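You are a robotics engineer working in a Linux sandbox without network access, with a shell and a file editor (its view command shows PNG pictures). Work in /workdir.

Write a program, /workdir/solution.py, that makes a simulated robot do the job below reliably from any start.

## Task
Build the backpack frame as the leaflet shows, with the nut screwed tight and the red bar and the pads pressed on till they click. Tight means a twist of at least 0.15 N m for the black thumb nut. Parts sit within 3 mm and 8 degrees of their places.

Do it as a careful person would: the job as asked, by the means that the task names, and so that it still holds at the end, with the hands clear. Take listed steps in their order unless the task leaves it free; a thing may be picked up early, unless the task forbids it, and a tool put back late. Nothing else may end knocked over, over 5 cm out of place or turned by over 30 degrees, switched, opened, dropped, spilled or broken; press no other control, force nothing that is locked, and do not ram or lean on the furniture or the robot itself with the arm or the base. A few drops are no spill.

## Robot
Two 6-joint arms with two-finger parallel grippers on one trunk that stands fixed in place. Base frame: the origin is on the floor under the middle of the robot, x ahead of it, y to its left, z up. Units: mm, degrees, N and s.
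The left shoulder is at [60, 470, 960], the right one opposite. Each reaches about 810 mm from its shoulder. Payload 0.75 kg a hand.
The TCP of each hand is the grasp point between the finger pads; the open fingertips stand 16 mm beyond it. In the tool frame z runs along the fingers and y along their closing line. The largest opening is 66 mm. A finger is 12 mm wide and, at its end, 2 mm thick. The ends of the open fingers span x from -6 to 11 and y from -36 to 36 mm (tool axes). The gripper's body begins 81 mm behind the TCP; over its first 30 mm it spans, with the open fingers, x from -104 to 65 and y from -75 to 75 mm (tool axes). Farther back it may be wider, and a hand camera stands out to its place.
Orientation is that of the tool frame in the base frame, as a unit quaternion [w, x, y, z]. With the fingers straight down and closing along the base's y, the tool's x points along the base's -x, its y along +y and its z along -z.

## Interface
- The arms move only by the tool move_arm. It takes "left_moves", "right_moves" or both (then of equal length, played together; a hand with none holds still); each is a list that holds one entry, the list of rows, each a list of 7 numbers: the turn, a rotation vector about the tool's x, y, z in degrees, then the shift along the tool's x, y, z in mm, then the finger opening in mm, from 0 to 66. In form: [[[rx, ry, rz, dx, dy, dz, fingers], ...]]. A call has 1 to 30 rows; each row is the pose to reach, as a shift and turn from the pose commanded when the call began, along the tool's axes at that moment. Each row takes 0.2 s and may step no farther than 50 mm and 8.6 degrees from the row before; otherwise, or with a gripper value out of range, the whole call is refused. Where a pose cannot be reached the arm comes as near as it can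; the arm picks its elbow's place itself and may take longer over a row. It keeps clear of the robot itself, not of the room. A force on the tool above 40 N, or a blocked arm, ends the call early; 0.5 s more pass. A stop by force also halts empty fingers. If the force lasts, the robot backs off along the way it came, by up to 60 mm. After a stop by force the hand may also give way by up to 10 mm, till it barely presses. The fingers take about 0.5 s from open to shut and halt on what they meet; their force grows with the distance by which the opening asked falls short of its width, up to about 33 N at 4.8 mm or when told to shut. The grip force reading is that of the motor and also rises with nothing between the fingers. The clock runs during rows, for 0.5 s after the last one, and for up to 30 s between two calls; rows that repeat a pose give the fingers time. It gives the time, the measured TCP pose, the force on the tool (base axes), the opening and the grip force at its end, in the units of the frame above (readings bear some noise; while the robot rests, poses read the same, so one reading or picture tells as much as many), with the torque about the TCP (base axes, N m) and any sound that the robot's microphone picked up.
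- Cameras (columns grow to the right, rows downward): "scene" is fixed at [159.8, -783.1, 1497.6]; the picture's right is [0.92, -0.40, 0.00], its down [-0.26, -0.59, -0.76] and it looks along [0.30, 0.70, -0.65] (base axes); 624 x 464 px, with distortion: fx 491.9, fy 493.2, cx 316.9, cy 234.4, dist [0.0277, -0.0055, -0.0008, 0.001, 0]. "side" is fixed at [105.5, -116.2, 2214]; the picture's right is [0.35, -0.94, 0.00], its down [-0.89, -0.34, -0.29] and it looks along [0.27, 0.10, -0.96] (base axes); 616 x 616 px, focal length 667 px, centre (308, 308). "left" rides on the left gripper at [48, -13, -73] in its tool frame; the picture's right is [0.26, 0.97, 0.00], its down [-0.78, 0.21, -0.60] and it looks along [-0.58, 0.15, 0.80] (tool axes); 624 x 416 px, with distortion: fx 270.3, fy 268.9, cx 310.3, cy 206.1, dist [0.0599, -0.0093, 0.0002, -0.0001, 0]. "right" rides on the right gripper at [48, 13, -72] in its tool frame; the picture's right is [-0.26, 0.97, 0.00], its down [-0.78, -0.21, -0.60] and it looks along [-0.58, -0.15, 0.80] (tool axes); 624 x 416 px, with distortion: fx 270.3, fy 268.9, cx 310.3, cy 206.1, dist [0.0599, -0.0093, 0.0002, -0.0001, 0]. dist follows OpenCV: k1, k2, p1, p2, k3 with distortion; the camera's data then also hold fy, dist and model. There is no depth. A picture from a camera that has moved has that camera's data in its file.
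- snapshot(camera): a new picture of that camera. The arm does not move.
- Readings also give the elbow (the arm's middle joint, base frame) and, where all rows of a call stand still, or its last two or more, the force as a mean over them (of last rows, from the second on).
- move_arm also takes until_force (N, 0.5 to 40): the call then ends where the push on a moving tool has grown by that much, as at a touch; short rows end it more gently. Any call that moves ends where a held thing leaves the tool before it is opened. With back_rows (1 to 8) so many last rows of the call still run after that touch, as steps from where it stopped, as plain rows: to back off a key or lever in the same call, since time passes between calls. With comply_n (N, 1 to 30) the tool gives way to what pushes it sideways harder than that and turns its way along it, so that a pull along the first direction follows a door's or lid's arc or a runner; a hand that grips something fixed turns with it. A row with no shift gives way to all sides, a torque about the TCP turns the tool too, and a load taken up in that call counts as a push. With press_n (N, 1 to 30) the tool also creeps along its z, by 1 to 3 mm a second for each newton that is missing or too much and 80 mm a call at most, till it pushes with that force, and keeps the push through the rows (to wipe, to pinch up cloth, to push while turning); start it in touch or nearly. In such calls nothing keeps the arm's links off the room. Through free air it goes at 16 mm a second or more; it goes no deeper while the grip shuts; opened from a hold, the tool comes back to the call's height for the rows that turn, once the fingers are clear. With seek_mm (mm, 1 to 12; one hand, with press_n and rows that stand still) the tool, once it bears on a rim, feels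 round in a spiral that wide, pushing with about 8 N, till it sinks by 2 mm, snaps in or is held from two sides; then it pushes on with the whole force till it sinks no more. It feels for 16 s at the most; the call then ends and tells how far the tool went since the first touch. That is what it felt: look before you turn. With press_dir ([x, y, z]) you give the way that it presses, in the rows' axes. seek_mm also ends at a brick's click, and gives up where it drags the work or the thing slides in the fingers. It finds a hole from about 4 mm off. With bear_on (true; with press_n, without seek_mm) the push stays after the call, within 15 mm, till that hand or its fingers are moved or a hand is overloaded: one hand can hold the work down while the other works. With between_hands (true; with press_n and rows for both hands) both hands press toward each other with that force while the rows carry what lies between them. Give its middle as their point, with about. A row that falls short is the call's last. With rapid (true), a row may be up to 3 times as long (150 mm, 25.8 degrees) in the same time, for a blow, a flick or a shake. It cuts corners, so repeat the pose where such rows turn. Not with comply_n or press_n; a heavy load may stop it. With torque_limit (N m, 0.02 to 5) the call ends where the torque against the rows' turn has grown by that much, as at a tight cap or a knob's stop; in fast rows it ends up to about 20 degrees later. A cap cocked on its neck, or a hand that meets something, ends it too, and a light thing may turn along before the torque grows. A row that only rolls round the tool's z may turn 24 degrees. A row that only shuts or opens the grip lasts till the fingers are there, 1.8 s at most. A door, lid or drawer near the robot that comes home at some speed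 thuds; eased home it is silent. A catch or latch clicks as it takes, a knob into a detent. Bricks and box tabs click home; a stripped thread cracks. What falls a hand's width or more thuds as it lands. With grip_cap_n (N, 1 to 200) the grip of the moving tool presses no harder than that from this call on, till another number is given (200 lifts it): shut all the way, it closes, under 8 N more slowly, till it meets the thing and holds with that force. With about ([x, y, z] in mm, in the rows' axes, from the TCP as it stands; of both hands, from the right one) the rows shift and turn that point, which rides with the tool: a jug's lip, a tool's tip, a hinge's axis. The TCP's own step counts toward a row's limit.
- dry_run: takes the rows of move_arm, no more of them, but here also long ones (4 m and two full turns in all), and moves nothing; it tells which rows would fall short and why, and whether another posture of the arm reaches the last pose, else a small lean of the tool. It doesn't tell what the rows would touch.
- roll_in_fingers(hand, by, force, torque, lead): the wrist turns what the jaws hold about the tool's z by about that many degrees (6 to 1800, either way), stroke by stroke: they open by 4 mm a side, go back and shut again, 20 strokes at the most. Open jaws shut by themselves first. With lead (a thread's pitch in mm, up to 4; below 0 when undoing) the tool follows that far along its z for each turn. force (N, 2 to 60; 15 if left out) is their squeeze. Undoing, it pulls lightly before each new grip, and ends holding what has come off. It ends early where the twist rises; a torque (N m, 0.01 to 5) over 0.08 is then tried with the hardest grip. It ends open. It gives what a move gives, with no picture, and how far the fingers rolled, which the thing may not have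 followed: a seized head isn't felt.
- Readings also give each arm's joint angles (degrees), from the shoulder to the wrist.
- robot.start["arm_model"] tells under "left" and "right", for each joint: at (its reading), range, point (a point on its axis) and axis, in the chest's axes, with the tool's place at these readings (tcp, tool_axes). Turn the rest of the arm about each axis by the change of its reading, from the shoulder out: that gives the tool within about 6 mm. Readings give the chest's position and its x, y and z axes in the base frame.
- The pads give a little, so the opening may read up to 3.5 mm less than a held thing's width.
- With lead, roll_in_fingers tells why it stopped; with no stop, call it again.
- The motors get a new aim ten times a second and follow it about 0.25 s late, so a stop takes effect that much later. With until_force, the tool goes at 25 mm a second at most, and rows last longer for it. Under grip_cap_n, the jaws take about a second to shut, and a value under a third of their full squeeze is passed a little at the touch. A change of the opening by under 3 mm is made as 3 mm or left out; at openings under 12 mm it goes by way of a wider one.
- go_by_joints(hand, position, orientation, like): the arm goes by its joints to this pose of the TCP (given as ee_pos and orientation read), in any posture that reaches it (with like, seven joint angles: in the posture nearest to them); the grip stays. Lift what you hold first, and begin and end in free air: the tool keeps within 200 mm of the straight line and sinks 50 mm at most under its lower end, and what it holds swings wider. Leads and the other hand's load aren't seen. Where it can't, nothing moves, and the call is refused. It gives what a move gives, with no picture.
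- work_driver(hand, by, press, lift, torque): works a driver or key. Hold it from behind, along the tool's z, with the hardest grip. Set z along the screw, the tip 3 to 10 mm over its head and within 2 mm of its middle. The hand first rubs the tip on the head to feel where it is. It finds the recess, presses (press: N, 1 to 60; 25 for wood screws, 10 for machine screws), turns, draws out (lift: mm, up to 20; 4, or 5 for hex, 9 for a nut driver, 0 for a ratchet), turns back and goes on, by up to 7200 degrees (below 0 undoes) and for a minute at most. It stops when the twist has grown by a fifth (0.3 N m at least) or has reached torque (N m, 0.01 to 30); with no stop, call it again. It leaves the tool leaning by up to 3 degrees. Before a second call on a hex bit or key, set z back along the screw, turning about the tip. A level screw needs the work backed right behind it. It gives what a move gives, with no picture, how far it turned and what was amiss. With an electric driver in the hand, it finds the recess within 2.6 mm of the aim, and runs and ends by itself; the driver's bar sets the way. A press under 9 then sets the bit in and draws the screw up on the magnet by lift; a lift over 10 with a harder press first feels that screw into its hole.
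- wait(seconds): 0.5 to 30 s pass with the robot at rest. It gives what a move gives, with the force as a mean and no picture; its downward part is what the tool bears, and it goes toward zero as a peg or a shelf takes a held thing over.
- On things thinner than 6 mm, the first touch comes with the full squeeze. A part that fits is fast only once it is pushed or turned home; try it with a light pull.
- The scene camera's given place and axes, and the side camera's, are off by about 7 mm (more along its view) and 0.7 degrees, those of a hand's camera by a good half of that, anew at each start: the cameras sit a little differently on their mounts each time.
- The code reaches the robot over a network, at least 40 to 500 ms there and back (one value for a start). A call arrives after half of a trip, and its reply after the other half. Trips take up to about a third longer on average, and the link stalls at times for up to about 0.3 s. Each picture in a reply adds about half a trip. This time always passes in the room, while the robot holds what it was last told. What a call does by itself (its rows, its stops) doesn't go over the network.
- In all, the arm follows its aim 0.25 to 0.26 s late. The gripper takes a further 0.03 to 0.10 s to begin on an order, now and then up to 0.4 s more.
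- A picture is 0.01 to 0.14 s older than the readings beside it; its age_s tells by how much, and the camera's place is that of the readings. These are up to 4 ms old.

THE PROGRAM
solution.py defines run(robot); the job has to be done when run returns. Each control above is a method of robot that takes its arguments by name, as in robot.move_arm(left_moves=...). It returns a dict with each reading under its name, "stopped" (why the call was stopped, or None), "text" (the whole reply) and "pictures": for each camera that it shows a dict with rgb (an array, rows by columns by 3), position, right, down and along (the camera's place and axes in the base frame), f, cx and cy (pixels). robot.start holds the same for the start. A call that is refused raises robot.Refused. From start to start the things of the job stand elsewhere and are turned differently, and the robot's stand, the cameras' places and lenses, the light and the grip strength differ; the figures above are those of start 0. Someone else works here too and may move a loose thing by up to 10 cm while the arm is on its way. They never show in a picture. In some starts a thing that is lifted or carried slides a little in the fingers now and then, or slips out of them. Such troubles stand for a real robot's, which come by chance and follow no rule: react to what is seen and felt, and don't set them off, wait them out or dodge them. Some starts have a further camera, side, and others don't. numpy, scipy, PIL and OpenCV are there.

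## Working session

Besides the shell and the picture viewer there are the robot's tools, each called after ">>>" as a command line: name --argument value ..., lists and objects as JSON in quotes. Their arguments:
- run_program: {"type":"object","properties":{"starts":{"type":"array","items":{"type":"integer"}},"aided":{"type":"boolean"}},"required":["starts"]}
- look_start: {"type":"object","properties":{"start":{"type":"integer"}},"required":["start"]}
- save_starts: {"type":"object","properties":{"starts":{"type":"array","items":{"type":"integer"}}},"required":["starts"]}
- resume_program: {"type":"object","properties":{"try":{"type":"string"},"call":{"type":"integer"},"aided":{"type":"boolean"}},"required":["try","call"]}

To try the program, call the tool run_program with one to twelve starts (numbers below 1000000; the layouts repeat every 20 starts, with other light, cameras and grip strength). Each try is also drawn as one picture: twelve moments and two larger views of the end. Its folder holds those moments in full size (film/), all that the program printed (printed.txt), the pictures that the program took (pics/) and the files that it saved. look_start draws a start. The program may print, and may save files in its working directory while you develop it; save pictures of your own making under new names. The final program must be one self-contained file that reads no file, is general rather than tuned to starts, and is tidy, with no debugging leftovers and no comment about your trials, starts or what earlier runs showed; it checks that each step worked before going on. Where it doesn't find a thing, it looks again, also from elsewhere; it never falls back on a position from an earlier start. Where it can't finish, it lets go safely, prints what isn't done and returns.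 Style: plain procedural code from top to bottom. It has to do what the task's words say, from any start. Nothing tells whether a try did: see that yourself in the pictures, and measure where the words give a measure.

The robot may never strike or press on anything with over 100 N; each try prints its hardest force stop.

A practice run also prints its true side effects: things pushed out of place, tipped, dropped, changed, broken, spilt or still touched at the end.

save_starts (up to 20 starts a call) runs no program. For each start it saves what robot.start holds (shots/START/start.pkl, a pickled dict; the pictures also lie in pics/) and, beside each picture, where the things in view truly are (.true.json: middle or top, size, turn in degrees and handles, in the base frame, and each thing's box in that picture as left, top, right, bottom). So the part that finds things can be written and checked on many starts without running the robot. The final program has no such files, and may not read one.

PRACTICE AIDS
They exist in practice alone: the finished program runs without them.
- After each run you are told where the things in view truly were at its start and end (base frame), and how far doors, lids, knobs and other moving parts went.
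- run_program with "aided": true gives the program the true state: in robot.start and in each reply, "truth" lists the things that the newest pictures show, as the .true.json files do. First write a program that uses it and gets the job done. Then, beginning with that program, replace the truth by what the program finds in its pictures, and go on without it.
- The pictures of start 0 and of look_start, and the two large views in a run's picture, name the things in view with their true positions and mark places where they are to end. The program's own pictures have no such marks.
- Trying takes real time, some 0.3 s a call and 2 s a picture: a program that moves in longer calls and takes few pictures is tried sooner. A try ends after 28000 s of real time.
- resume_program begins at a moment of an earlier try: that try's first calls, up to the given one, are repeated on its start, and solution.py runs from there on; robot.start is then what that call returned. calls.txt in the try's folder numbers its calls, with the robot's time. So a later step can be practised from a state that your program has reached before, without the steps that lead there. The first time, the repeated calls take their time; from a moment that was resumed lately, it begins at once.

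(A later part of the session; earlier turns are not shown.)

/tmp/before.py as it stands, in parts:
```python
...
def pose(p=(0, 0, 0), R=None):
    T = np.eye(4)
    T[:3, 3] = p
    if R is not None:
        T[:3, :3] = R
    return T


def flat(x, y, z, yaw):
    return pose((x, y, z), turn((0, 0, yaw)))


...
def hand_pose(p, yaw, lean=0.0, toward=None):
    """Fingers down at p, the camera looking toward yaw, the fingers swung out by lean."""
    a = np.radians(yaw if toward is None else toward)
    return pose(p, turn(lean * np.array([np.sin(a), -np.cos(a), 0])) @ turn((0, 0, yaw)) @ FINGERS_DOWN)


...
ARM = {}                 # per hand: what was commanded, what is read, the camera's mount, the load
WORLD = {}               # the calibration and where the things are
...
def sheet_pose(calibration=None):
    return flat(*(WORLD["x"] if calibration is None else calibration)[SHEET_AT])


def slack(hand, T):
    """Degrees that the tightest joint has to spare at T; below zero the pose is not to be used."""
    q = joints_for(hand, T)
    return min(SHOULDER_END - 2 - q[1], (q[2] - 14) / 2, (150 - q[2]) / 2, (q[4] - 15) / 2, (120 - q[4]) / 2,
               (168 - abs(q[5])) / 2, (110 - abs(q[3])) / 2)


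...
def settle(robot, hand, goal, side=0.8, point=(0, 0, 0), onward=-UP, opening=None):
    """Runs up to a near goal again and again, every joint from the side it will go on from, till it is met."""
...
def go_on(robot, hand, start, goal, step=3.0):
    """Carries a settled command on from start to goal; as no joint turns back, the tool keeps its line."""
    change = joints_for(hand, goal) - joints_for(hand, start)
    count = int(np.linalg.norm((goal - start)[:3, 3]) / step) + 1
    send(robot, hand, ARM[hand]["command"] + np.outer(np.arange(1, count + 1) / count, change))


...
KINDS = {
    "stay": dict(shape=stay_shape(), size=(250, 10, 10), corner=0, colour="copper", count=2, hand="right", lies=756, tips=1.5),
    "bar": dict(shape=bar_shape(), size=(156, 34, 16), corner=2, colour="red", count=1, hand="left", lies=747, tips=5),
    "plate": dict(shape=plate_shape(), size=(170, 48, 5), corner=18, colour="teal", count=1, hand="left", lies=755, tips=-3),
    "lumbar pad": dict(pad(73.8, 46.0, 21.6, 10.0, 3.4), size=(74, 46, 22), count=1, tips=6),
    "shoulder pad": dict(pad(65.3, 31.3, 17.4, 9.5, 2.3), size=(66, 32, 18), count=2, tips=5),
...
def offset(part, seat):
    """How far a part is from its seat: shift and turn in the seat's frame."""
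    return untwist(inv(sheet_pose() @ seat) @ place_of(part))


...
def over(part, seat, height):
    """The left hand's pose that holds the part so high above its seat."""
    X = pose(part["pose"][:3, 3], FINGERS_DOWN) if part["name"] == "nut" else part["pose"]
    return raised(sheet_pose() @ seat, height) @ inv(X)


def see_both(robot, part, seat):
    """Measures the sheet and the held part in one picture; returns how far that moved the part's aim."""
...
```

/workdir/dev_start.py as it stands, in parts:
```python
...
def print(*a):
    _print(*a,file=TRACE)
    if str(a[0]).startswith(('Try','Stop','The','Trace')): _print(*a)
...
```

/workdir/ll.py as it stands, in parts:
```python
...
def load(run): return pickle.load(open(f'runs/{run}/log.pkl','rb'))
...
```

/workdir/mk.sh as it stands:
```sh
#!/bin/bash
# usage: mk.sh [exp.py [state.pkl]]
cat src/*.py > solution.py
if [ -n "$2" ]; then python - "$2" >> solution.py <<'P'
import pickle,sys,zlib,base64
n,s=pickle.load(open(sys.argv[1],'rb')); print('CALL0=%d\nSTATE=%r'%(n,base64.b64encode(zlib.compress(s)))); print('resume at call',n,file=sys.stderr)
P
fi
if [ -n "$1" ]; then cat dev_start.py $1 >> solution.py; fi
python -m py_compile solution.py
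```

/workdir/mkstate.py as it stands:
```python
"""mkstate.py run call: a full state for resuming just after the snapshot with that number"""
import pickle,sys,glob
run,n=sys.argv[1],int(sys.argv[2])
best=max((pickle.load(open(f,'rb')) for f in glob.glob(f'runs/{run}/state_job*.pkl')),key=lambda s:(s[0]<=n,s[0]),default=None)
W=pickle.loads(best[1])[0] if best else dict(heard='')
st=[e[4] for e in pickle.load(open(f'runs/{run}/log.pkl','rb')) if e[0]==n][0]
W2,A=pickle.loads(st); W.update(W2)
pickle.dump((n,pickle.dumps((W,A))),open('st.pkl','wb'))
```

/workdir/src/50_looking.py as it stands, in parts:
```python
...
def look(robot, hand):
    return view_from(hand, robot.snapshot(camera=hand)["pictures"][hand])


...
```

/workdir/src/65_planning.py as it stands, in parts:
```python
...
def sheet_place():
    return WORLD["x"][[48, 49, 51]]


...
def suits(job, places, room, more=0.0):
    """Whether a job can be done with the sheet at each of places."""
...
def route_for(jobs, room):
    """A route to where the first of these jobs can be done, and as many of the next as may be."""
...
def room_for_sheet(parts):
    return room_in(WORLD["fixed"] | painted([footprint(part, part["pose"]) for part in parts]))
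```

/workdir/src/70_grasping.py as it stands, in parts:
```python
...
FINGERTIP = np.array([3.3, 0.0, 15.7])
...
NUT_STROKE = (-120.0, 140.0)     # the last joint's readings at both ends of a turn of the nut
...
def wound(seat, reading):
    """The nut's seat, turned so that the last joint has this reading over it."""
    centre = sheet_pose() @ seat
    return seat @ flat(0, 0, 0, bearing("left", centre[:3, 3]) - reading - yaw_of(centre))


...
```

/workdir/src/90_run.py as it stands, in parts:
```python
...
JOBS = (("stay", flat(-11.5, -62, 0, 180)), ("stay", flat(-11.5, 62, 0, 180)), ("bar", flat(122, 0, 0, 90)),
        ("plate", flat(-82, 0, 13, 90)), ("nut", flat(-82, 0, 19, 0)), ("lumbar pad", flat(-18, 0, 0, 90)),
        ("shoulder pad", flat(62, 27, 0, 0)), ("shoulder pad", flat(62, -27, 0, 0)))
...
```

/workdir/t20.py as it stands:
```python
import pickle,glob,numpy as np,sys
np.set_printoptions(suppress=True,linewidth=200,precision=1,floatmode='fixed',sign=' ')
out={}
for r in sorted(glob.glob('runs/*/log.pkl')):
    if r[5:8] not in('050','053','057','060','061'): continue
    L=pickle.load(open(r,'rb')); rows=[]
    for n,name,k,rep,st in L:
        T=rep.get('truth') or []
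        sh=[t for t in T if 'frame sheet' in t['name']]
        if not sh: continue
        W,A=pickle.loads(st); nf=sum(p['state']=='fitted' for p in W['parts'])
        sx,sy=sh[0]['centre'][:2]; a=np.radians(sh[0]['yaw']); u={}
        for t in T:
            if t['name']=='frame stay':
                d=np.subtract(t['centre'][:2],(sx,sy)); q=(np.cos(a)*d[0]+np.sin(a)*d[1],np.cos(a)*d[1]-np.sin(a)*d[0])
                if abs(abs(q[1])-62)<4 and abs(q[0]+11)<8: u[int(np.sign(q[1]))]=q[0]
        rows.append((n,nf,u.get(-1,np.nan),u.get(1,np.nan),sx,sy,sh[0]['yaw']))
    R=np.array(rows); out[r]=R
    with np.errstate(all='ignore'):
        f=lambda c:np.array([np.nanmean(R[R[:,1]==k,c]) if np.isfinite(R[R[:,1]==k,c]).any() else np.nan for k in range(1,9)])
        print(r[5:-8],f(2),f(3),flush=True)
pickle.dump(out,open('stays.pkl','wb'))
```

View /workdir/v/a.png

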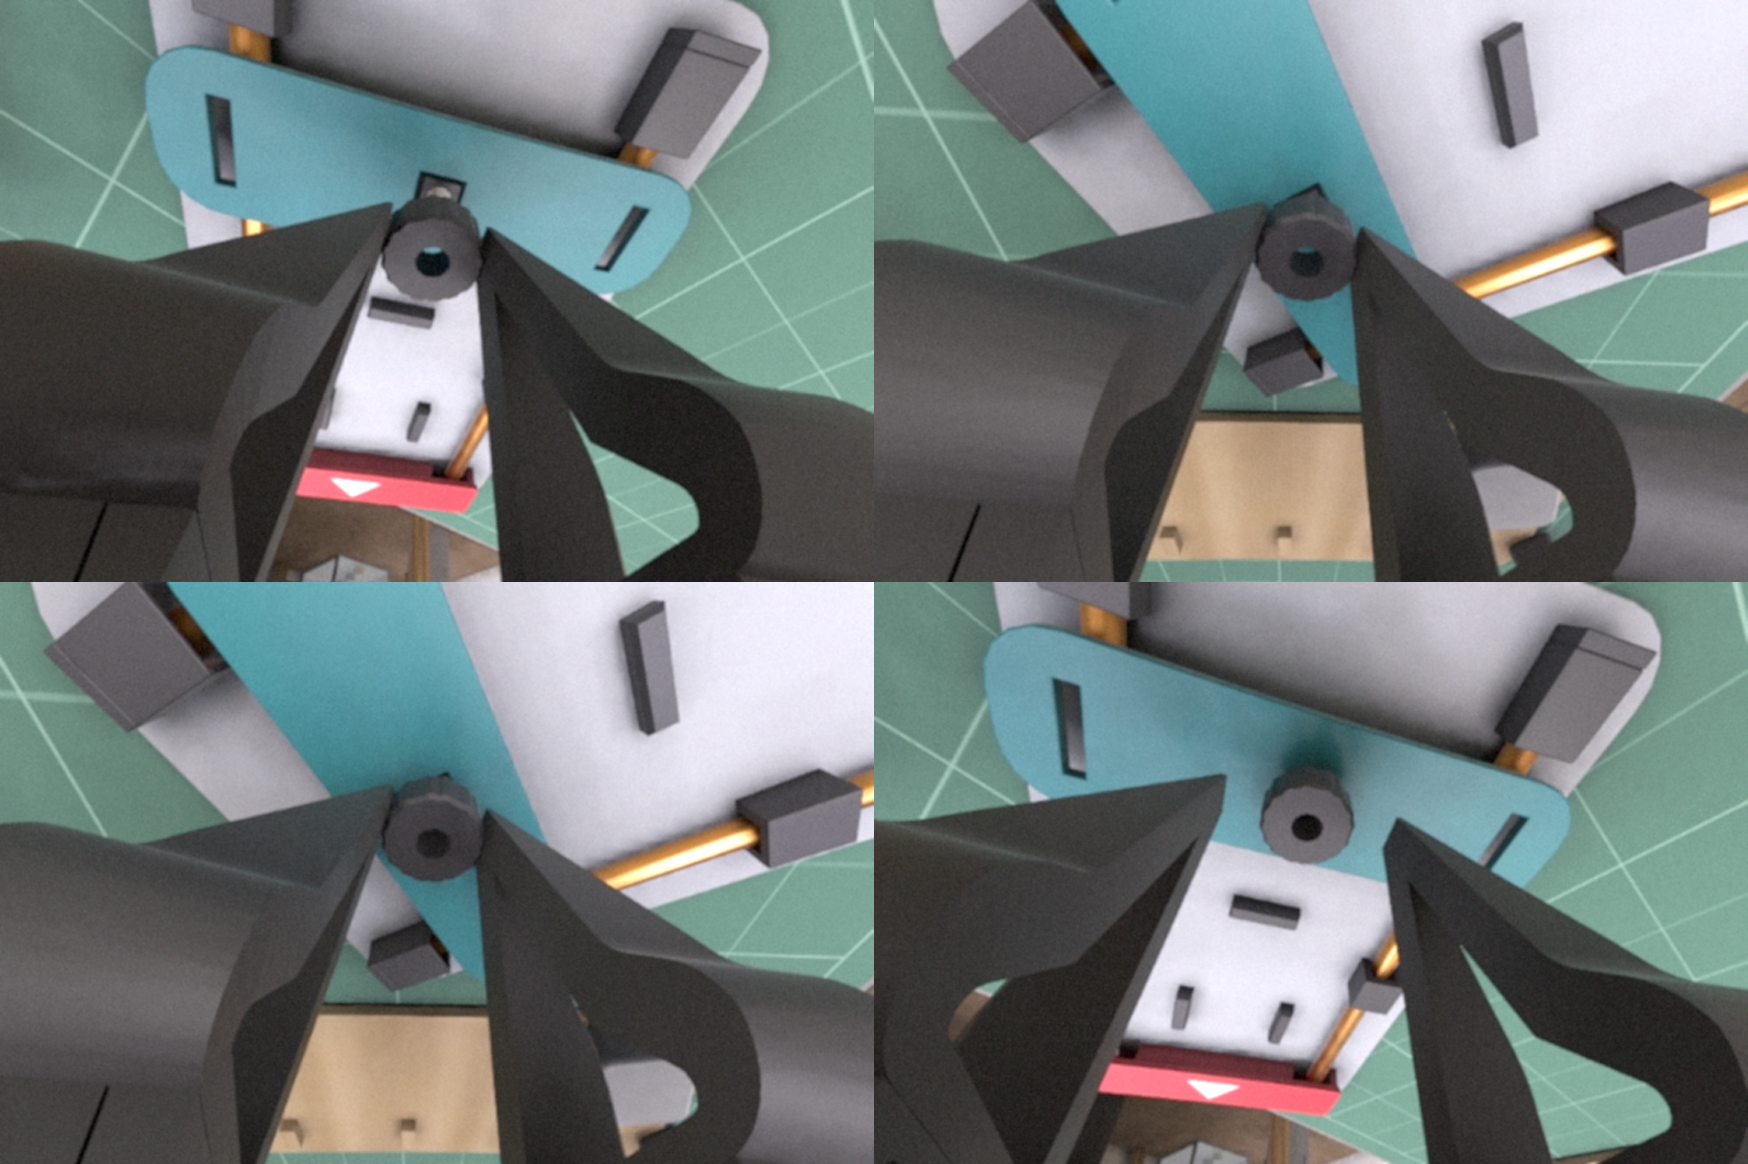

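View /workdir/runs/057_start216/film.png

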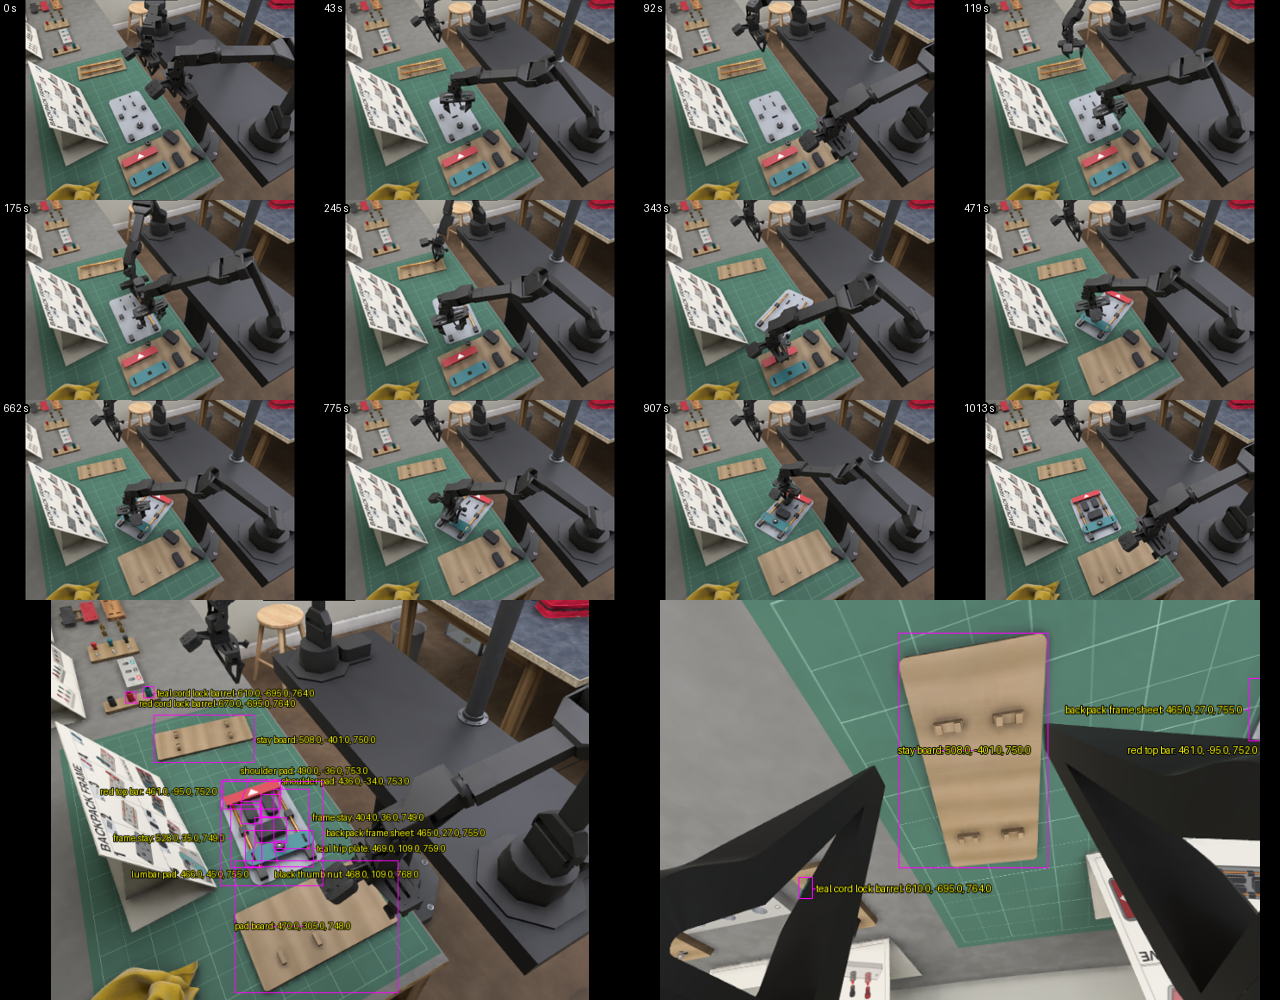

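```bash
cd /workdir && python mkstate.py 057_start216 216 && cat > exp.py <<'P'
VERBOSE='left'
def uv():
    T=R.truth or []; sh=[t for t in T if 'frame sheet' in t['name']][0]
    return [(t['name'][-5:],t['centre']) for t in T if any(w in t['name'] for w in('frame stay','frame sheet','thumb nut','hip plate'))]
def main(R):
    part=ARM['left']['holds']; seat=wound(JOBS[4][1],NUT_STROKE[0])
    see_both(R,part,seat); print(uv())
    settle(R,"left",over(part,seat,15),point=part["pose"][:3,3],side=0.35)
    look(R,'left'); print('settled',offset(part,seat),uv())
    hs=[15,13,12,11,10,9,8,7,6,5.5]
    for a,b in zip(hs,hs[1:]):
        go_on(R,'left',over(part,seat,a),over(part,seat,b))
        look(R,'left'); print(b,offset(part,seat),uv())
P
./mk.sh exp.py st.pkl; python t20.py 2>/dev/null | cut -c1-150
```

```text
050_start162 [-11.7 -11.2 -11.4 -11.1 -11.0 -10.3 -10.9 -10.9] [-12.5 -11.5 -12.0 -12.7 -11.9 -10.5 -11.4 -10.3]
050_start163 [-12.3 -12.8 -12.3 -12.0  -9.4  -9.2  -8.3  -8.6] [-13.3 -11.8 -11.2 -11.2 -10.2 -10.5  -9.7  -9.2]
050_start164 [-12.3 -11.7 -12.3 -12.2 -11.5 -10.9 -12.0 -12.0] [-12.9 -12.1 -11.2 -11.3 -11.7 -11.4 -10.3 -10.7]
050_start165 [-11.9 -11.9 -11.2 -11.2 -11.0  -9.1 -10.1  -9.2] [-12.6 -10.9 -11.1 -10.9 -10.8 -10.9 -11.9 -11.5]
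050_start166 [-11.2 -11.8 -11.1 -11.2 -11.1  -9.8 -10.6  -9.8] [-11.7 -11.9 -10.5 -10.7 -11.8 -10.8 -11.6 -10.4]
050_start167 [-12.0 -12.5 -12.3 -12.1 -12.3 -12.0 -11.9 -11.6] [-12.0 -11.4 -11.5 -11.5 -11.5 -12.3 -12.6 -11.7]
050_start168 [-12.1 -12.1 -12.4 -12.3 -10.7 -10.0 -10.4 -10.5] [-11.5 -11.3 -12.7 -12.6 -11.4 -10.8 -10.6 -10.8]
050_start169 [-11.8 -12.4 -12.4 -12.2 -11.8 -12.2 -11.3 -11.6] [-12.0 -11.4 -11.3 -11.3 -10.7 -11.5 -10.6 -10.9]
053_start178 [-11.7 -11.8 -12.6 -12.5 -11.7 -12.0 -11.5 -11.7] [-11.1 -10.8 -10.7 -10.8 -11.8 -11.8 -11.8 -11.4]
053_start179 [-12.4 -11.1 -11.7 -11.5 -11.2 -11.7 -11.7 -11.7] [-11.7 -11.8 -11.9 -11.9 -11.7 -11.4 -11.4 -11.2]
053_start180 [-12.1 -11.5 -12.0 -12.0 -11.5 -11.4 -12.2 -10.9] [-11.7 -11.4 -11.3 -11.3 -10.8 -11.5 -11.6 -10.1]
053_start181 [-12.5 -12.6 -11.9 -11.7 -10.4  -9.7 -10.5 -10.1] [-12.6 -12.2 -12.0 -11.8 -11.1 -10.4 -11.0 -10.6]
053_start190 [-12.8 -11.3 -11.2 -11.2 -11.5 -11.2 -11.8 -11.4] [-11.8 -11.5 -11.6 -11.7 -11.7 -10.7 -12.1 -12.0]
053_start191 [-11.6 -11.6 -12.6 -12.4 -11.7 -11.6 -11.4 -12.2] [-12.2 -11.8 -11.9 -11.9 -11.9 -11.9 -12.7 -10.9]
053_start192 [-11.0 -12.0 -12.6 -12.5 -10.8 -10.7 -10.2 -10.8] [-11.3 -11.5 -10.7 -11.6 -12.0 -11.8 -11.3 -11.9]
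053_start193 [-12.7 -12.3 -11.7 -11.7 -11.4 -11.1 -12.0 -12.0] [-12.0 -11.6 -12.6 -12.5 -11.8 -11.4 -11.5 -11.8]
057_start204 [-11.7 -12.0 -11.6 -11.5 -11.9 -12.0 -12.0 -11.5] [-11.5 -11.7 -11.9 -11.4 -11.8 -12.1 -12.3 -12.2]
057_start205 [-12.1 -12.3 -12.4 -12.3 -10.6 -10.6 -10.6 -10.7] [-11.8 -11.3 -11.6 -11.5 -10.7 -10.5 -10.6 -11.3]
057_start207 [-13.0 -11.8 -12.3 -11.4 -12.3 -12.0 -12.1 -12.5] [-12.0 -12.2 -11.5 -11.4 -11.7 -11.4 -11.2 -11.6]
057_start208 [ nan  nan  nan  nan  nan  nan  nan  nan] [ nan  nan  nan  nan  nan  nan  nan  nan]
057_start214 [-11.5 -12.1 -11.4 -11.5 -11.8 -10.6 -11.7 -11.6] [-11.5 -11.3 -11.2 -11.1 -12.2 -12.4 -11.1 -11.5]
057_start215 [-11.7 -11.8 -11.6 -11.8 -11.2 -11.2 -12.1 -11.7] [-11.5 -11.5 -12.5 -12.5 -11.5 -10.4 -11.8 -11.4]
057_start216 [-11.7 -12.1 -11.3 -10.4  -6.8  -6.8  -6.8  -6.9] [-12.4 -11.7 -11.5 -11.4  -9.7 -10.1 -10.1 -10.2]
057_start217 [-11.8 -11.4 -11.9 -12.4 -11.9 -11.3 -11.3 -11.2] [-12.1 -11.5 -11.3 -12.7 -11.5 -11.5 -11.5 -11.3]
060_start208 [-11.5 -12.0 -12.2 -12.6 -10.9 -10.6 -10.4 -10.0] [-12.0 -12.3 -11.8 -11.7 -11.1 -11.1 -11.3 -11.9]
060_start218 [-11.6 -12.6 -11.2 -12.2 -11.2 -11.3 -10.6 -11.2] [-11.6 -11.6 -11.6 -12.3 -11.7 -11.7 -11.3 -12.2]
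060_start219 [-12.4 -12.5 -11.9 -11.8 -11.1 -11.4 -10.6 -11.3] [-12.3 -12.7 -12.2 -12.0 -11.5 -11.9 -11.6 -11.1]
060_start220 [-11.9 -12.3 -12.1 -12.0 -11.9 -12.5 -12.5 -11.0] [-13.1 -12.1 -12.8 -12.9 -11.5 -11.4 -11.4 -11.3]
060_start221 [-11.3 -11.8 -12.1 -12.1 -11.3 -10.3  -9.7 -10.0] [-12.3 -11.4 -11.3 -11.3 -11.4 -11.7 -11.4 -11.4]
060_start222 [-11.6 -12.0 -11.5 -11.5 -11.3 -11.0 -11.5 -11.0] [-11.5 -11.5 -11.8 -11.9 -11.1 -11.3 -11.8 -11.1]
060_start223 [-12.1 -12.1 -11.6 -11.4 -10.9 -10.2 -10.2 -10.0] [-10.4 -11.0 -11.6 -11.7 -11.3 -10.9 -10.9 -11.5]
060_start228 [-12.1 -11.6 -11.6 -11.5 -11.4 -11.7 -11.4 -11.1] [-12.5 -11.9 -11.4 -11.5 -12.0 -12.7 -11.7 -11.4]
061_start224 [-12.3 -11.2 -12.2 -12.5 -11.5 -11.2 -11.0 -11.0] [-12.0 -11.7 -11.1 -10.9 -11.3 -11.3 -11.1 -10.7]
061_start225 [-12.0 -12.4 -12.4 -12.3 -10.8 -10.6 -10.6  -9.7] [-11.1 -10.6 -11.5 -10.7  -9.8  -8.5  -7.5  -8.8]
061_start226 [-11.8 -12.2 -11.9 -11.0 -10.3  -9.8  -9.8  -9.6] [-12.3 -11.1 -11.9 -11.9 -11.1 -10.0 -10.8 -10.4]
061_start227 [-12.8 -12.0 -11.4 -12.3 -11.6 -11.7 -11.8 -11.9] [-12.0 -12.4 -12.4 -11.3 -11.3 -11.2 -11.3 -11.2]
061_start229 [-11.5 -11.4 -12.2 -12.2 -11.0 -10.6 -10.2 -10.5] [-11.7 -11.5 -11.0 -11.1 -11.2 -11.1 -11.7 -10.8]
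061_start230 [-11.7 -11.8 -11.0 -11.0 -11.1 -10.4 -10.4 -10.7] [-12.5 -12.2 -12.2 -12.5 -11.6 -11.5 -11.5 -11.3]
061_start231 [-12.2 -11.4 -11.4 -11.4 -12.0 -11.4 -11.4 -11.7] [-12.2 -12.1 -12.1 -12.1 -12.2 -12.1 -12.1 -11.6]
061_start232 [-11.8 -11.8 -11.2 -11.2 -12.0 -12.1 -12.6 -11.8] [-11.9 -12.8 -11.6 -11.6 -11.7 -11.6 -11.6 -12.3]
061_start233 [-12.2 -11.9 -12.6 -12.4 -11.5 -11.8 -12.0 -11.7] [-12.6 -12.0 -11.9 -11.7 -11.9 -10.5 -10.5 -11.7]
061_start234 [-11.5 -12.4 -12.2 -12.3 -12.2 -12.3 -11.5 -11.5] [-11.5 -11.4 -11.9 -11.7 -10.9 -11.3 -10.4 -10.7]resume at call 216
```

>>> resume_program --try "057_start216" --call 216 --aided true

```text
start 216: the program ran to its end; ended at 511 s after 27 calls; force stops 0; side effects: frame nut is still touched; picture: runs/064_start216/film.png
truly, at the start (base frame, mm): frame stay middle [511.0, -371.0, 761.0], turned 83.0 degrees; frame stay middle [504.0, -430.0, 761.0], turned 83.0 degrees; teal hip plate middle [530.0, 350.0, 758.0], turned -90.0 degrees; red top bar middle [535.0, 265.0, 756.0], turned -90.0 degrees; black thumb nut middle [476.0, 219.0, 754.0], turned -75.0 degrees; shoulder pad middle [398.0, 353.0, 757.0], turned -90.0 degrees; shoulder pad middle [303.0, 368.0, 755.0], turned -62.0 degrees; lumbar pad middle [370.0, 244.0, 759.0], turned 17.0 degrees; backpack frame sheet middle [470.0, 30.0, 755.0], turned -90.0 degrees; pad board middle [470.0, 305.0, 748.0], turned -90.0 degrees; leaflet middle [751.0, -68.0, 873.0], turned -85.0 degrees
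truly, at the end (base frame, mm): frame stay middle [390.0, 107.0, 749.0], turned 120.0 degrees; frame stay middle [452.0, -1.0, 749.0], turned 120.0 degrees; teal hip plate middle [482.0, 90.0, 759.0], turned -150.0 degrees; red top bar middle [305.0, -13.0, 752.0], turned -150.0 degrees; black thumb nut middle [481.0, 89.0, 775.0], turned 38.0 degrees; shoulder pad middle [398.0, 353.0, 757.0], turned -90.0 degrees; shoulder pad middle [303.0, 368.0, 755.0], turned -62.0 degrees; lumbar pad middle [370.0, 244.0, 759.0], turned 17.0 degrees; backpack frame sheet middle [410.0, 48.0, 755.0], turned -150.0 degrees; pad board middle [470.0, 305.0, 748.0], turned -90.0 degrees; stay board middle [508.0, -401.0, 750.0], turned -97.0 degrees; leaflet middle [751.0, -68.0, 873.0], turned -85.0 degrees; teal cord lock barrel middle [610.0, -695.0, 764.0], turned -90.0 degrees; lining middle [826.0, 337.0, 759.0], its own corners [[797.0, 398.0, 741.0], [723.0, 276.0, 752.0], [910.0, 333.0, 741.0], [832.0, 456.0, 741.0]], 30% lying open; red cord lock barrel middle [670.0, -695.0, 764.0], turned -90.0 degrees
```

```bash
cd /workdir && cut -c1-230 runs/064_start216/trace.txt
```

```text
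   217 sheet True 192 0.89 [-0.3 -0.0  0.1 -0.1 -0.0  0.0] -> [ 404.8   47.4  743.3 -149.8] [411, 48, 755]/-150/0
   217 held True 27 0.73 [-0.8 -0.3  0.9 -0.8  1.0 -0.0] X [ 0.5 -0.1 17.4] [-0.8  0.4] w 24.2 | [482, 88, 783]/32/0
      off [-0.8 -0.2 15.3 -0.3  0.8 -0.0]
[(' stay', [390.0, 107.0, 749.0]), (' stay', [452.0, 0.0, 749.0]), ('plate', [482.0, 89.0, 759.0]), ('b nut', [482.0, 88.0, 783.0]), ('sheet', [411.0, 48.0, 755.0])]
      . 218 move_arm w 24.2 gf 32.8 tcp [-81.5  -0.9  49.8] q5 -118 F [-0.4 -0.1  2.7] tq [0.1, 0.2, 0.01]
      . 219 move_arm w 24.2 gf 33.2 tcp [-82.0  -1.2  51.2] q5 -118 F [-0.2  0.6  2.9] tq [0.05, 0.14, 0.07]
      . 220 move_arm w 24.2 gf 32.8 tcp [-81.7   0.1  51.0] q5 -118 F [-3.6  2.3  2.0] tq [0.08, 0.13, 0.03]
      . 221 move_arm w 24.2 gf 33.4 tcp [-81.8  -1.5  49.2] q5 -118 F [-3.3  4.3  1.5] tq [0.07, 0.17, -0.01]
      . 222 move_arm w 24.2 gf 32.7 tcp [-83.4  -2.6  49.5] q5 -118 F [-8.1  7.9  1.5] tq [-0.22, -0.1, -0.01]
      . 223 move_arm w 24.2 gf 33.2 tcp [-83.6   0.5  53.2] q5 -118 F [ 1.4 -1.6  2.8] tq [0.14, 0.18, 0.06]
      . 224 move_arm w 24.2 gf 32.9 tcp [-82.5  -0.3  53.0] q5 -118 F [ 0.7 -0.6  3.3] tq [0.11, 0.19, 0.01]
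settled [ 0.0 -0.3 16.6 -0.6  1.0  0.0] [(' stay', [390.0, 107.0, 749.0]), (' stay', [452.0, 0.0, 749.0]), ('plate', [482.0, 89.0, 759.0]), ('b nut', [482.0, 89.0, 784.0]), ('sheet', [411.0, 48.0, 755.0])]
      . 226 move_arm w 24.2 gf 33.0 tcp [-82.5  -0.4  50.7] q5 -118 F [-0.2 -0.3  2.6] tq [0.07, 0.2, 0.04]
13 [ 0.2 -0.3 14.3 -0.6  0.8 -0.0] [(' stay', [390.0, 107.0, 749.0]), (' stay', [452.0, 0.0, 749.0]), ('plate', [482.0, 89.0, 759.0]), ('b nut', [482.0, 89.0, 782.0]), ('sheet', [411.0, 48.0, 755.0])]
      . 228 move_arm w 24.2 gf 33.8 tcp [-82.6  -0.5  50.0] q5 -118 F [ 2.0 -0.5  2.7] tq [0.09, 0.18, 0.04]
12 [ 0.2 -0.3 13.5 -0.6  0.9 -0.0] [(' stay', [390.0, 107.0, 749.0]), (' stay', [452.0, 0.0, 749.0]), ('plate', [482.0, 89.0, 759.0]), ('b nut', [482.0, 89.0, 781.0]), ('sheet', [411.0, 48.0, 755.0])]
      . 230 move_arm w 24.2 gf 33.3 tcp [-82.6  -1.0  49.1] q5 -118 F [ 0.8  0.0  2.6] tq [0.09, 0.2, 0.05]
11 [ 0.6 -0.0 12.7 -0.6  0.8 -0.0] [(' stay', [390.0, 107.0, 749.0]), (' stay', [452.0, 0.0, 749.0]), ('plate', [482.0, 89.0, 759.0]), ('b nut', [482.0, 89.0, 781.0]), ('sheet', [411.0, 48.0, 755.0])]
      . 232 move_arm w 24.2 gf 32.6 tcp [-82.4  -1.7  46.6] q5 -118 F [-4.8  3.9  1.2] tq [-0.02, 0.09, 0.02]
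10 [ 1.1  0.7 10.2 -0.3  0.7 -0.0] [(' stay', [390.0, 107.0, 749.0]), (' stay', [452.0, 0.0, 749.0]), ('plate', [482.0, 89.0, 759.0]), ('b nut', [482.0, 90.0, 778.0]), ('sheet', [411.0, 48.0, 755.0])]
      . 234 move_arm w 23.6 gf 33.1 tcp [-82.3  -2.3  43.9] q5 -118 F [-6.2  5.0  2.9] tq [-0.02, 0.01, 0.03]
9 [ 1.5  1.3  7.5 -0.0  0.6 -0.0] [(' stay', [389.0, 108.0, 749.0]), (' stay', [452.0, 0.0, 749.0]), ('plate', [481.0, 90.0, 759.0]), ('b nut', [481.0, 89.0, 775.0]), ('sheet', [410.0, 48.0, 755.0])]
      . 236 move_arm w 23.6 gf 33.3 tcp [-82.4  -2.2  44.0] q5 -118 F [ 0.1  0.2  4.0] tq [0.1, 0.19, 0.02]
8 [ 1.4  1.2  7.5 -0.0  0.6 -0.0] [(' stay', [389.0, 108.0, 749.0]), (' stay', [452.0, 0.0, 749.0]), ('plate', [481.0, 90.0, 759.0]), ('b nut', [481.0, 89.0, 775.0]), ('sheet', [410.0, 48.0, 755.0])]
      . 238 move_arm w 23.6 gf 32.8 tcp [-82.5  -2.1  43.8] q5 -118 F [-1.8  0.6  3.9] tq [0.11, 0.21, 0.01]
7 [ 1.4  1.0  7.4 -0.2  0.6  0.0] [(' stay', [389.0, 108.0, 749.0]), (' stay', [452.0, 0.0, 749.0]), ('plate', [481.0, 90.0, 759.0]), ('b nut', [481.0, 89.0, 775.0]), ('sheet', [410.0, 48.0, 755.0])]
      . 240 move_arm w 23.6 gf 33.2 tcp [-82.5  -1.9  43.8] q5 -118 F [-1.4  0.8  8.3] tq [0.21, 0.34, 0.04]
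6 [ 1.3  0.8  7.4 -0.2  0.6 -0.1] [(' stay', [390.0, 107.0, 749.0]), (' stay', [452.0, 0.0, 749.0]), ('plate', [481.0, 90.0, 759.0]), ('b nut', [481.0, 89.0, 775.0]), ('sheet', [410.0, 48.0, 755.0])]
      . 242 move_arm w 23.6 gf 33.1 tcp [-82.6  -1.8  43.8] q5 -118 F [-1.5  1.0  7.4] tq [0.19, 0.34, 0.03]
5.5 [ 1.3  0.7  7.4 -0.3  0.7 -0.1] [(' stay', [390.0, 107.0, 749.0]), (' stay', [452.0, -1.0, 749.0]), ('plate', [482.0, 90.0, 759.0]), ('b nut', [481.0, 89.0, 775.0]), ('sheet', [410.0, 48.0, 755.0])]
```

```bash
cd /workdir && cat > t22.py <<'P'
exec(open('dev.py').read())
PUSH=[("push",flat(-28,v,0,0)) for v in(-62,62)]
seen=set()
for f in sorted(glob.glob('runs/*/state_job8.pkl')):
    if f[5:8] not in('050','053','057','060','061'): continue
    n,s=pickle.load(open(f,'rb')); W,A=pickle.loads(s); WORLD.update(W); ARM.update(A)
    for p in WORLD['parts']: p.update(KINDS[p['name']])
    room=room_for_sheet([])
    d=[np.linalg.norm((sheet_pose()@s)[:2,3]-ARM['left']['shoulder'][:2]) for _,s in PUSH]
    ok=[bool(suits(j,sheet_place(),room,10)) for j in PUSH]
    sl=[[slack('left',sheet_pose()@flat(u,v,0,0)@hand_pose((0,0,17.2),y)) for y in(0,180)] for u,v in((-34,-62),(-34,62))]
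    r=''
    if not all(ok):
        P=route_for(PUSH[ok.index(False):],room); r='NONE' if P is None else '%s n=%d %s'%(P[-1]-P[0],len(P),[bool(suits(j,P[-1],room)) for j in PUSH])
    print(f[5:-15],sheet_place().round(),np.round(d),ok,np.round(np.max(sl,1),1),r,flush=True)
P
timeout 550 python t22.py
```

```text
050_start162 [ 416.00   53.00 -145.00] [ 490.00  613.00] [True, False] [ 20.40 -11.30] [-20.00  50.00 -30.00] n=7 [True, True]
050_start163 [ 425.00   69.00 -152.00] [ 491.00  610.00] [True, False] [ 20.40 -11.40] [-30.00  30.00 -20.00] n=5 [True, True]
050_start164 [ 410.00   23.00 -170.00] [ 528.00  635.00] [True, False] [ 16.80 -11.60] [ 30.00 -40.00 140.00] n=29 [False, True]
050_start165 [ 453.00  156.00 -179.00] [ 489.00  565.00] [True, True] [ 19.20   8.20] 
050_start166 [ 464.00   93.00 -145.00] [ 500.00  619.00] [True, False] [ 21.30 -11.60] [-40.00  30.00 -25.00] n=6 [True, True]
050_start167 [ 405.00   15.00 -170.00] [ 532.00  639.00] [True, False] [ 16.50 -11.40] [-40.00 -30.00  95.00] n=20 [False, True]
050_start168 [ 468.00   80.00 -147.00] [ 512.00  632.00] [True, False] [ 19.70 -11.20] [-40.00  50.00 -25.00] n=6 [True, True]
050_start169 [ 421.00   59.00 -151.00] [ 494.00  614.00] [True, False] [ 21.40 -11.50] [-30.00  40.00 -25.00] n=6 [True, True]
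053_start178 [ 446.00  108.00 -120.00] [ 463.00  585.00] [True, False] [ 16.20   4.00] [-10.00  10.00   5.00] n=2 [True, True]
053_start179 [ 459.00   94.00 -145.00] [ 495.00  615.00] [True, False] [ 20.40 -11.80] [-50.00  20.00 -20.00] n=6 [True, True]
053_start180 [ 427.00   62.00 -145.00] [ 492.00  614.00] [True, False] [ 19.20 -11.50] [-30.00  40.00 -25.00] n=6 [True, True]
053_start181 [ 422.00   54.00 -151.00] [ 499.00  618.00] [True, False] [ 19.60 -12.10] [-30.00  40.00 -25.00] n=6 [True, True]
053_start190 [ 410.00   48.00 -148.00] [ 492.00  614.00] [True, False] [ 20.40 -11.50] [-20.00  40.00 -35.00] n=8 [True, True]
053_start191 [345.00  97.00 -99.00] [ 406.00  500.00] [False, True] [ 12.30  19.10] [ 20.00 -10.00   0.00] n=4 [True, True]
053_start192 [ 411.00   51.00 -149.00] [ 491.00  613.00] [True, False] [ 20.10 -11.30] [-20.00  40.00 -30.00] n=7 [True, True]
053_start193 [ 407.00   22.00 -170.00] [ 528.00  635.00] [True, False] [ 17.20 -11.30] [ 40.00 -30.00 140.00] n=29 [False, True]
057_start204 [ 413.00   26.00 -169.00] [ 528.00  635.00] [True, False] [ 16.80 -11.70] [ 30.00 -30.00 135.00] n=28 [False, True]
057_start205 [ 450.00  150.00 -174.00] [ 484.00  569.00] [True, True] [ 18.80   7.30] 
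057_start207 [ 399.00   14.00 -169.00] [ 526.00  636.00] [True, False] [ 17.50 -11.40] [-40.00 -30.00  90.00] n=19 [False, True]
057_start214 [ 463.00   71.00 -163.00] [ 529.00  635.00] [True, False] [ 16.70 -11.40] [-40.00 -50.00 100.00] n=21 [False, True]
057_start215 [ 452.00  117.00 -123.00] [ 462.00  585.00] [True, False] [ 17.20   3.70] [-10.00  10.00   5.00] n=2 [True, True]
057_start216 [ 407.00   49.00 -150.00] [ 490.00  611.00] [True, False] [ 18.20 -11.80] [-20.00  40.00 -30.00] n=7 [True, True]
057_start217 [ 426.00   69.00 -149.00] [ 489.00  609.00] [True, False] [ 19.20 -11.30] [-30.00  30.00 -20.00] n=5 [True, True]
060_start208 [ 472.00   80.00 -147.00] [ 515.00  634.00] [True, False] [ 19.50 -11.10] [-40.00  50.00 -30.00] n=7 [True, True]
060_start218 [ 425.00   98.00 -120.00] [ 454.00  575.00] [True, True] [ 15.80   6.30] 
060_start219 [ 458.00   91.00 -145.00] [ 496.00  616.00] [True, False] [ 20.50 -11.80] [-50.00  20.00 -20.00] n=7 [True, True]
060_start220 [ 432.00   66.00 -145.00] [ 492.00  614.00] [True, False] [ 19.30 -11.50] [-50.00 -10.00  30.00] n=7 [False, True]
060_start221 [ 429.00   54.00 -153.00] [ 505.00  623.00] [True, False] [ 20.40 -12.20] [-40.00  40.00 -25.00] n=6 [True, True]
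060_start222 [ 428.00   60.00 -149.00] [ 498.00  618.00] [True, False] [ 21.10 -11.50] [-30.00  40.00 -25.00] n=6 [True, True]
060_start223 [ 431.00   65.00 -150.00] [ 496.00  615.00] [True, False] [ 20.70 -11.40] [-30.00  40.00 -25.00] n=6 [True, True]
060_start228 [ 474.00   70.00 -146.00] [ 522.00  642.00] [True, False] [ 18.30 -11.20] [-50.00  60.00 -30.00] n=7 [True, True]
061_start224 [ 404.00   24.00 -169.00] [ 522.00  631.00] [True, False] [ 17.90 -11.60] [ 40.00 -30.00 135.00] n=28 [False, True]
061_start225 [ 458.00  147.00 -174.00] [ 493.00  577.00] [True, True] [ 19.50   4.90] 
061_start226 [ 464.00   96.00 -145.00] [ 498.00  617.00] [True, False] [ 21.10 -11.60] [-50.00  20.00 -20.00] n=6 [True, True]
061_start227 [ 401.00   13.00 -169.00] [ 530.00  639.00] [True, False] [ 16.90 -11.40] [-40.00 -30.00  95.00] n=20 [False, True]
061_start229 [ 417.00   51.00 -152.00] [ 497.00  617.00] [True, False] [ 21.70 -11.40] [-20.00  50.00 -25.00] n=6 [True, True]
061_start230 [ 421.00   50.00 -150.00] [ 500.00  620.00] [True, False] [ 21.10 -11.40] [-30.00  40.00 -30.00] n=7 [True, True]
061_start231 [ 360.00   90.00 -104.00] [ 418.00  519.00] [True, True] [ 13.20  19.80] 
061_start232 [ 409.00   46.00 -149.00] [ 493.00  615.00] [True, False] [ 20.20 -11.20] [-20.00  50.00 -30.00] n=7 [True, True]
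061_start233 [ 410.00   22.00 -170.00] [ 530.00  637.00] [True, False] [ 16.70 -11.20] [ 30.00 -30.00 135.00] n=28 [False, True]
061_start234 [ 465.00   71.00 -164.00] [ 532.00  636.00] [True, False] [ 16.10 -11.40] [-50.00  40.00 -20.00] n=6 [True, True]
```

```bash
cd /workdir && cat > t23.py <<'P'
import pickle,numpy as np,re
np.set_printoptions(suppress=True,linewidth=200,precision=1,floatmode='fixed',sign=' ')
D=pickle.load(open('stays.pkl','rb')); rows=[]
for r,R in D.items():
    tr=open(r.replace('log.pkl','trace.txt')).read(); c={int(a):int(b) for a,b in re.findall(r'checkpoint job(\d) (\d+)',tr)}
    if 8 not in c: continue
    m=lambda a,b:np.nanmean(R[(R[:,0]>a)&(R[:,0]<=b),2:4],0)
    a=m(c[2],c[4]); i=np.flatnonzero((R[:,0]>c[5])&np.isfinite(R[:,2]))[:3]; b=np.nanmean(R[i,2:4],0); e=m(c[7],1e9)
    rows.append(np.r_[b-a,e-b])
rows=np.array(rows); print('nut  ',np.sort(rows[:,:2].ravel())); print('pads ',np.sort(rows[:,2:].ravel())); print(np.nanmean(rows,0))
P
python t23.py 2>/dev/null
cat > t24.py <<'P'
exec(open('dev.py').read())
H=(("left", -24, 0, 0), ("left", -24, 180, 0), ("right", 80, 180, 0), ("right", 80, 180, 10), ("right", 80, 180, 20))
for f in sorted(glob.glob('runs/*/state_job5.pkl')):
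    if f[5:8] not in('050','053','057','060','061'): continue
    n,s=pickle.load(open(f,'rb')); W,A=pickle.loads(s); WORLD.update(W); ARM.update(A)
    out=[np.array([min(slack(h,sheet_pose()@flat(u-d,v,1.5,0)@hand_pose((0,0,0),y,l)@pose(-FINGERTIP)) for d in(0,10)) for h,u,y,l in H]).round().astype(int) for v in(-62,62)]
    print(f[5:-15],sheet_place().round(),*out)
P
python t24.py
```

```text
nut   [-1.7 -1.1 -1.1 -1.0 -0.6 -0.6 -0.5 -0.4 -0.4 -0.4 -0.4 -0.3 -0.3 -0.3 -0.3 -0.2 -0.2 -0.2 -0.1 -0.1 -0.1 -0.1 -0.0 -0.0 -0.0 -0.0  0.0  0.0  0.2  0.2  0.2  0.2  0.3  0.4  0.4  0.4  0.4  0.4  0.4
  0.4  0.5  0.5  0.5  0.5  0.6  0.6  0.7  0.7  0.7  0.7  0.7  0.8  0.8  0.8  0.9  0.9  1.0  1.1  1.2  1.2  1.2  1.2  1.3  1.4  1.4  1.5  1.5  1.5  1.6  1.6  1.6  1.7  1.7  1.8  1.8  2.3  2.3  2.3
  2.5  2.7  3.8  4.4]
pads  [-1.2 -1.0 -0.9 -0.8 -0.8 -0.7 -0.7 -0.7 -0.7 -0.7 -0.7 -0.7 -0.6 -0.6 -0.6 -0.5 -0.5 -0.4 -0.4 -0.4 -0.4 -0.4 -0.3 -0.3 -0.3 -0.2 -0.2 -0.2 -0.1 -0.1 -0.1 -0.1 -0.1 -0.0 -0.0 -0.0  0.0  0.0  0.0
  0.1  0.1  0.1  0.1  0.2  0.2  0.2  0.2  0.2  0.2  0.2  0.3  0.3  0.3  0.3  0.3  0.3  0.3  0.3  0.4  0.4  0.4  0.4  0.4  0.4  0.5  0.5  0.5  0.5  0.6  0.6  0.6  0.8  0.8  0.8  0.8  0.9  0.9  0.9
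  1.0  1.1  1.6  1.6]
[ 0.9  0.4  0.1  0.0]
050_start162 [ 415.00   54.00 -145.00] [20 20 -2  9 14] [-11 -11  13  16   8]
050_start163 [ 424.00   69.00 -152.00] [ 20  20 -11  -3   7] [-11 -11   9  17  11]
050_start164 [ 370.00  -73.00 -101.00] [  8   9  13   7   1] [-12 -12  18  12   7]
050_start165 [ 454.00  155.00 -179.00] [ 11  19 -11 -12 -12] [  9   7 -12 -12 -13]
050_start166 [ 462.00   94.00 -146.00] [ 21  21 -12 -12  -1] [-12 -12 -12   6  13]
050_start167 [ 371.00  -25.00 -106.00] [ 18  18  16   8   1] [-11 -11  19  12   6]
050_start168 [ 455.00   93.00 -146.00] [ 21  21 -11 -12   2] [-11 -11  -6   9  12]
050_start169 [ 421.00   60.00 -151.00] [ 21  21 -12   3  10] [-12 -12  12  16   9]
053_start178 [ 446.00  109.00 -120.00] [ 16  16 -12   0  10] [  4   4 -12  -4   8]
053_start179 [ 459.00   93.00 -145.00] [ 20  20 -11 -12   2] [-12 -12 -11   8  12]
053_start180 [ 445.00   71.00 -135.00] [ 19  19 -12   5  13] [-11 -11   1  12  10]
053_start181 [ 429.00   45.00 -137.00] [ 20  20   1  12  12] [-12 -12  10  17   9]
053_start190 [ 409.00   50.00 -148.00] [20 20 -2  9 14] [-12 -12  15  16   8]
053_start191 [346.00  97.00 -99.00] [ 12  12  12  16   8] [19 19 -1 10 13]
053_start192 [ 411.00   51.00 -149.00] [20 20 -3  8 14] [-11 -11  15  15   7]
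053_start193 [ 379.00  -19.00 -110.00] [ 19  19  16   9   1] [-11 -11  19  12   5]
057_start204 [ 372.00  -73.00 -105.00] [  8   9  14   7   0] [-12 -12  18  11   6]
057_start205 [ 451.00  150.00 -174.00] [ 14  18 -11 -12 -12] [  8   7 -11 -12  -5]
057_start207 [ 356.00  -25.00 -105.00] [ 20  16  15   8   0] [-11  -6  19  12   6]
057_start214 [424.00  19.00 -99.00] [ 19  15  18  14   8] [-11 -11   2  11  15]
057_start215 [ 451.00  118.00 -123.00] [ 17  17 -11  -5   8] [  3   4 -11  -7   8]
057_start216 [ 406.00   48.00 -150.00] [18 18 -1  9 15] [-12 -12  16  15   8]
057_start217 [ 426.00   68.00 -149.00] [ 19  19 -11   1   9] [-11 -11   9  17  11]
060_start208 [ 445.00   90.00 -146.00] [ 20  20 -11 -12   3] [-11 -11  -1  10  11]
060_start218 [ 425.00   99.00 -120.00] [ 16  16 -12   8  11] [  6   6 -12   6  12]
060_start219 [ 458.00   91.00 -145.00] [ 20  20 -12 -12   2] [-12 -12  -8   8  11]
060_start220 [ 431.00   66.00 -144.00] [ 19  19 -12   3  11] [-11 -11   7  15  10]
060_start221 [ 440.00   45.00 -133.00] [ 20  20   2  12  11] [-12 -12   8  16   9]
060_start222 [ 426.00   60.00 -150.00] [ 21  21 -12   3  10] [-11 -11  11  17  10]
060_start223 [ 430.00   66.00 -150.00] [ 20  21 -11   0   9] [-11 -11   9  16  11]
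060_start228 [ 450.00   92.00 -145.00] [ 20  20 -11 -12   3] [-11 -11  -5   9  11]
061_start224 [ 372.00  -74.00 -100.00] [  7   9  13   7   1] [-12 -12  18  12   8]
061_start225 [ 457.00  146.00 -174.00] [ 13  19 -11 -12 -12] [  6   4 -11 -12  -5]
061_start226 [ 463.00   95.00 -145.00] [ 21  21 -12 -12  -1] [-12 -12 -12   6  13]
061_start227 [ 349.00  -28.00 -111.00] [20 19 15  7 -1] [-11 -11  17  10   3]
061_start229 [ 416.00   51.00 -152.00] [ 21  22 -12   5  11] [-11 -11  14  15   8]
061_start230 [ 421.00   50.00 -150.00] [21 21 -9  7 13] [-11 -11  14  16   9]
061_start231 [ 360.00   90.00 -103.00] [ 13  13  11  16   8] [ 18  19   1  11  13]
061_start232 [ 409.00   46.00 -149.00] [ 20  20   0  10  14] [-11 -11  16  14   7]
061_start233 [ 380.00  -17.00 -100.00] [ 18  13  16   9   2] [-11 -11  18  14   9]
061_start234 [426.00  21.00 -99.00] [ 19  15  17  15   8] [-11 -11   1  10  15]
```

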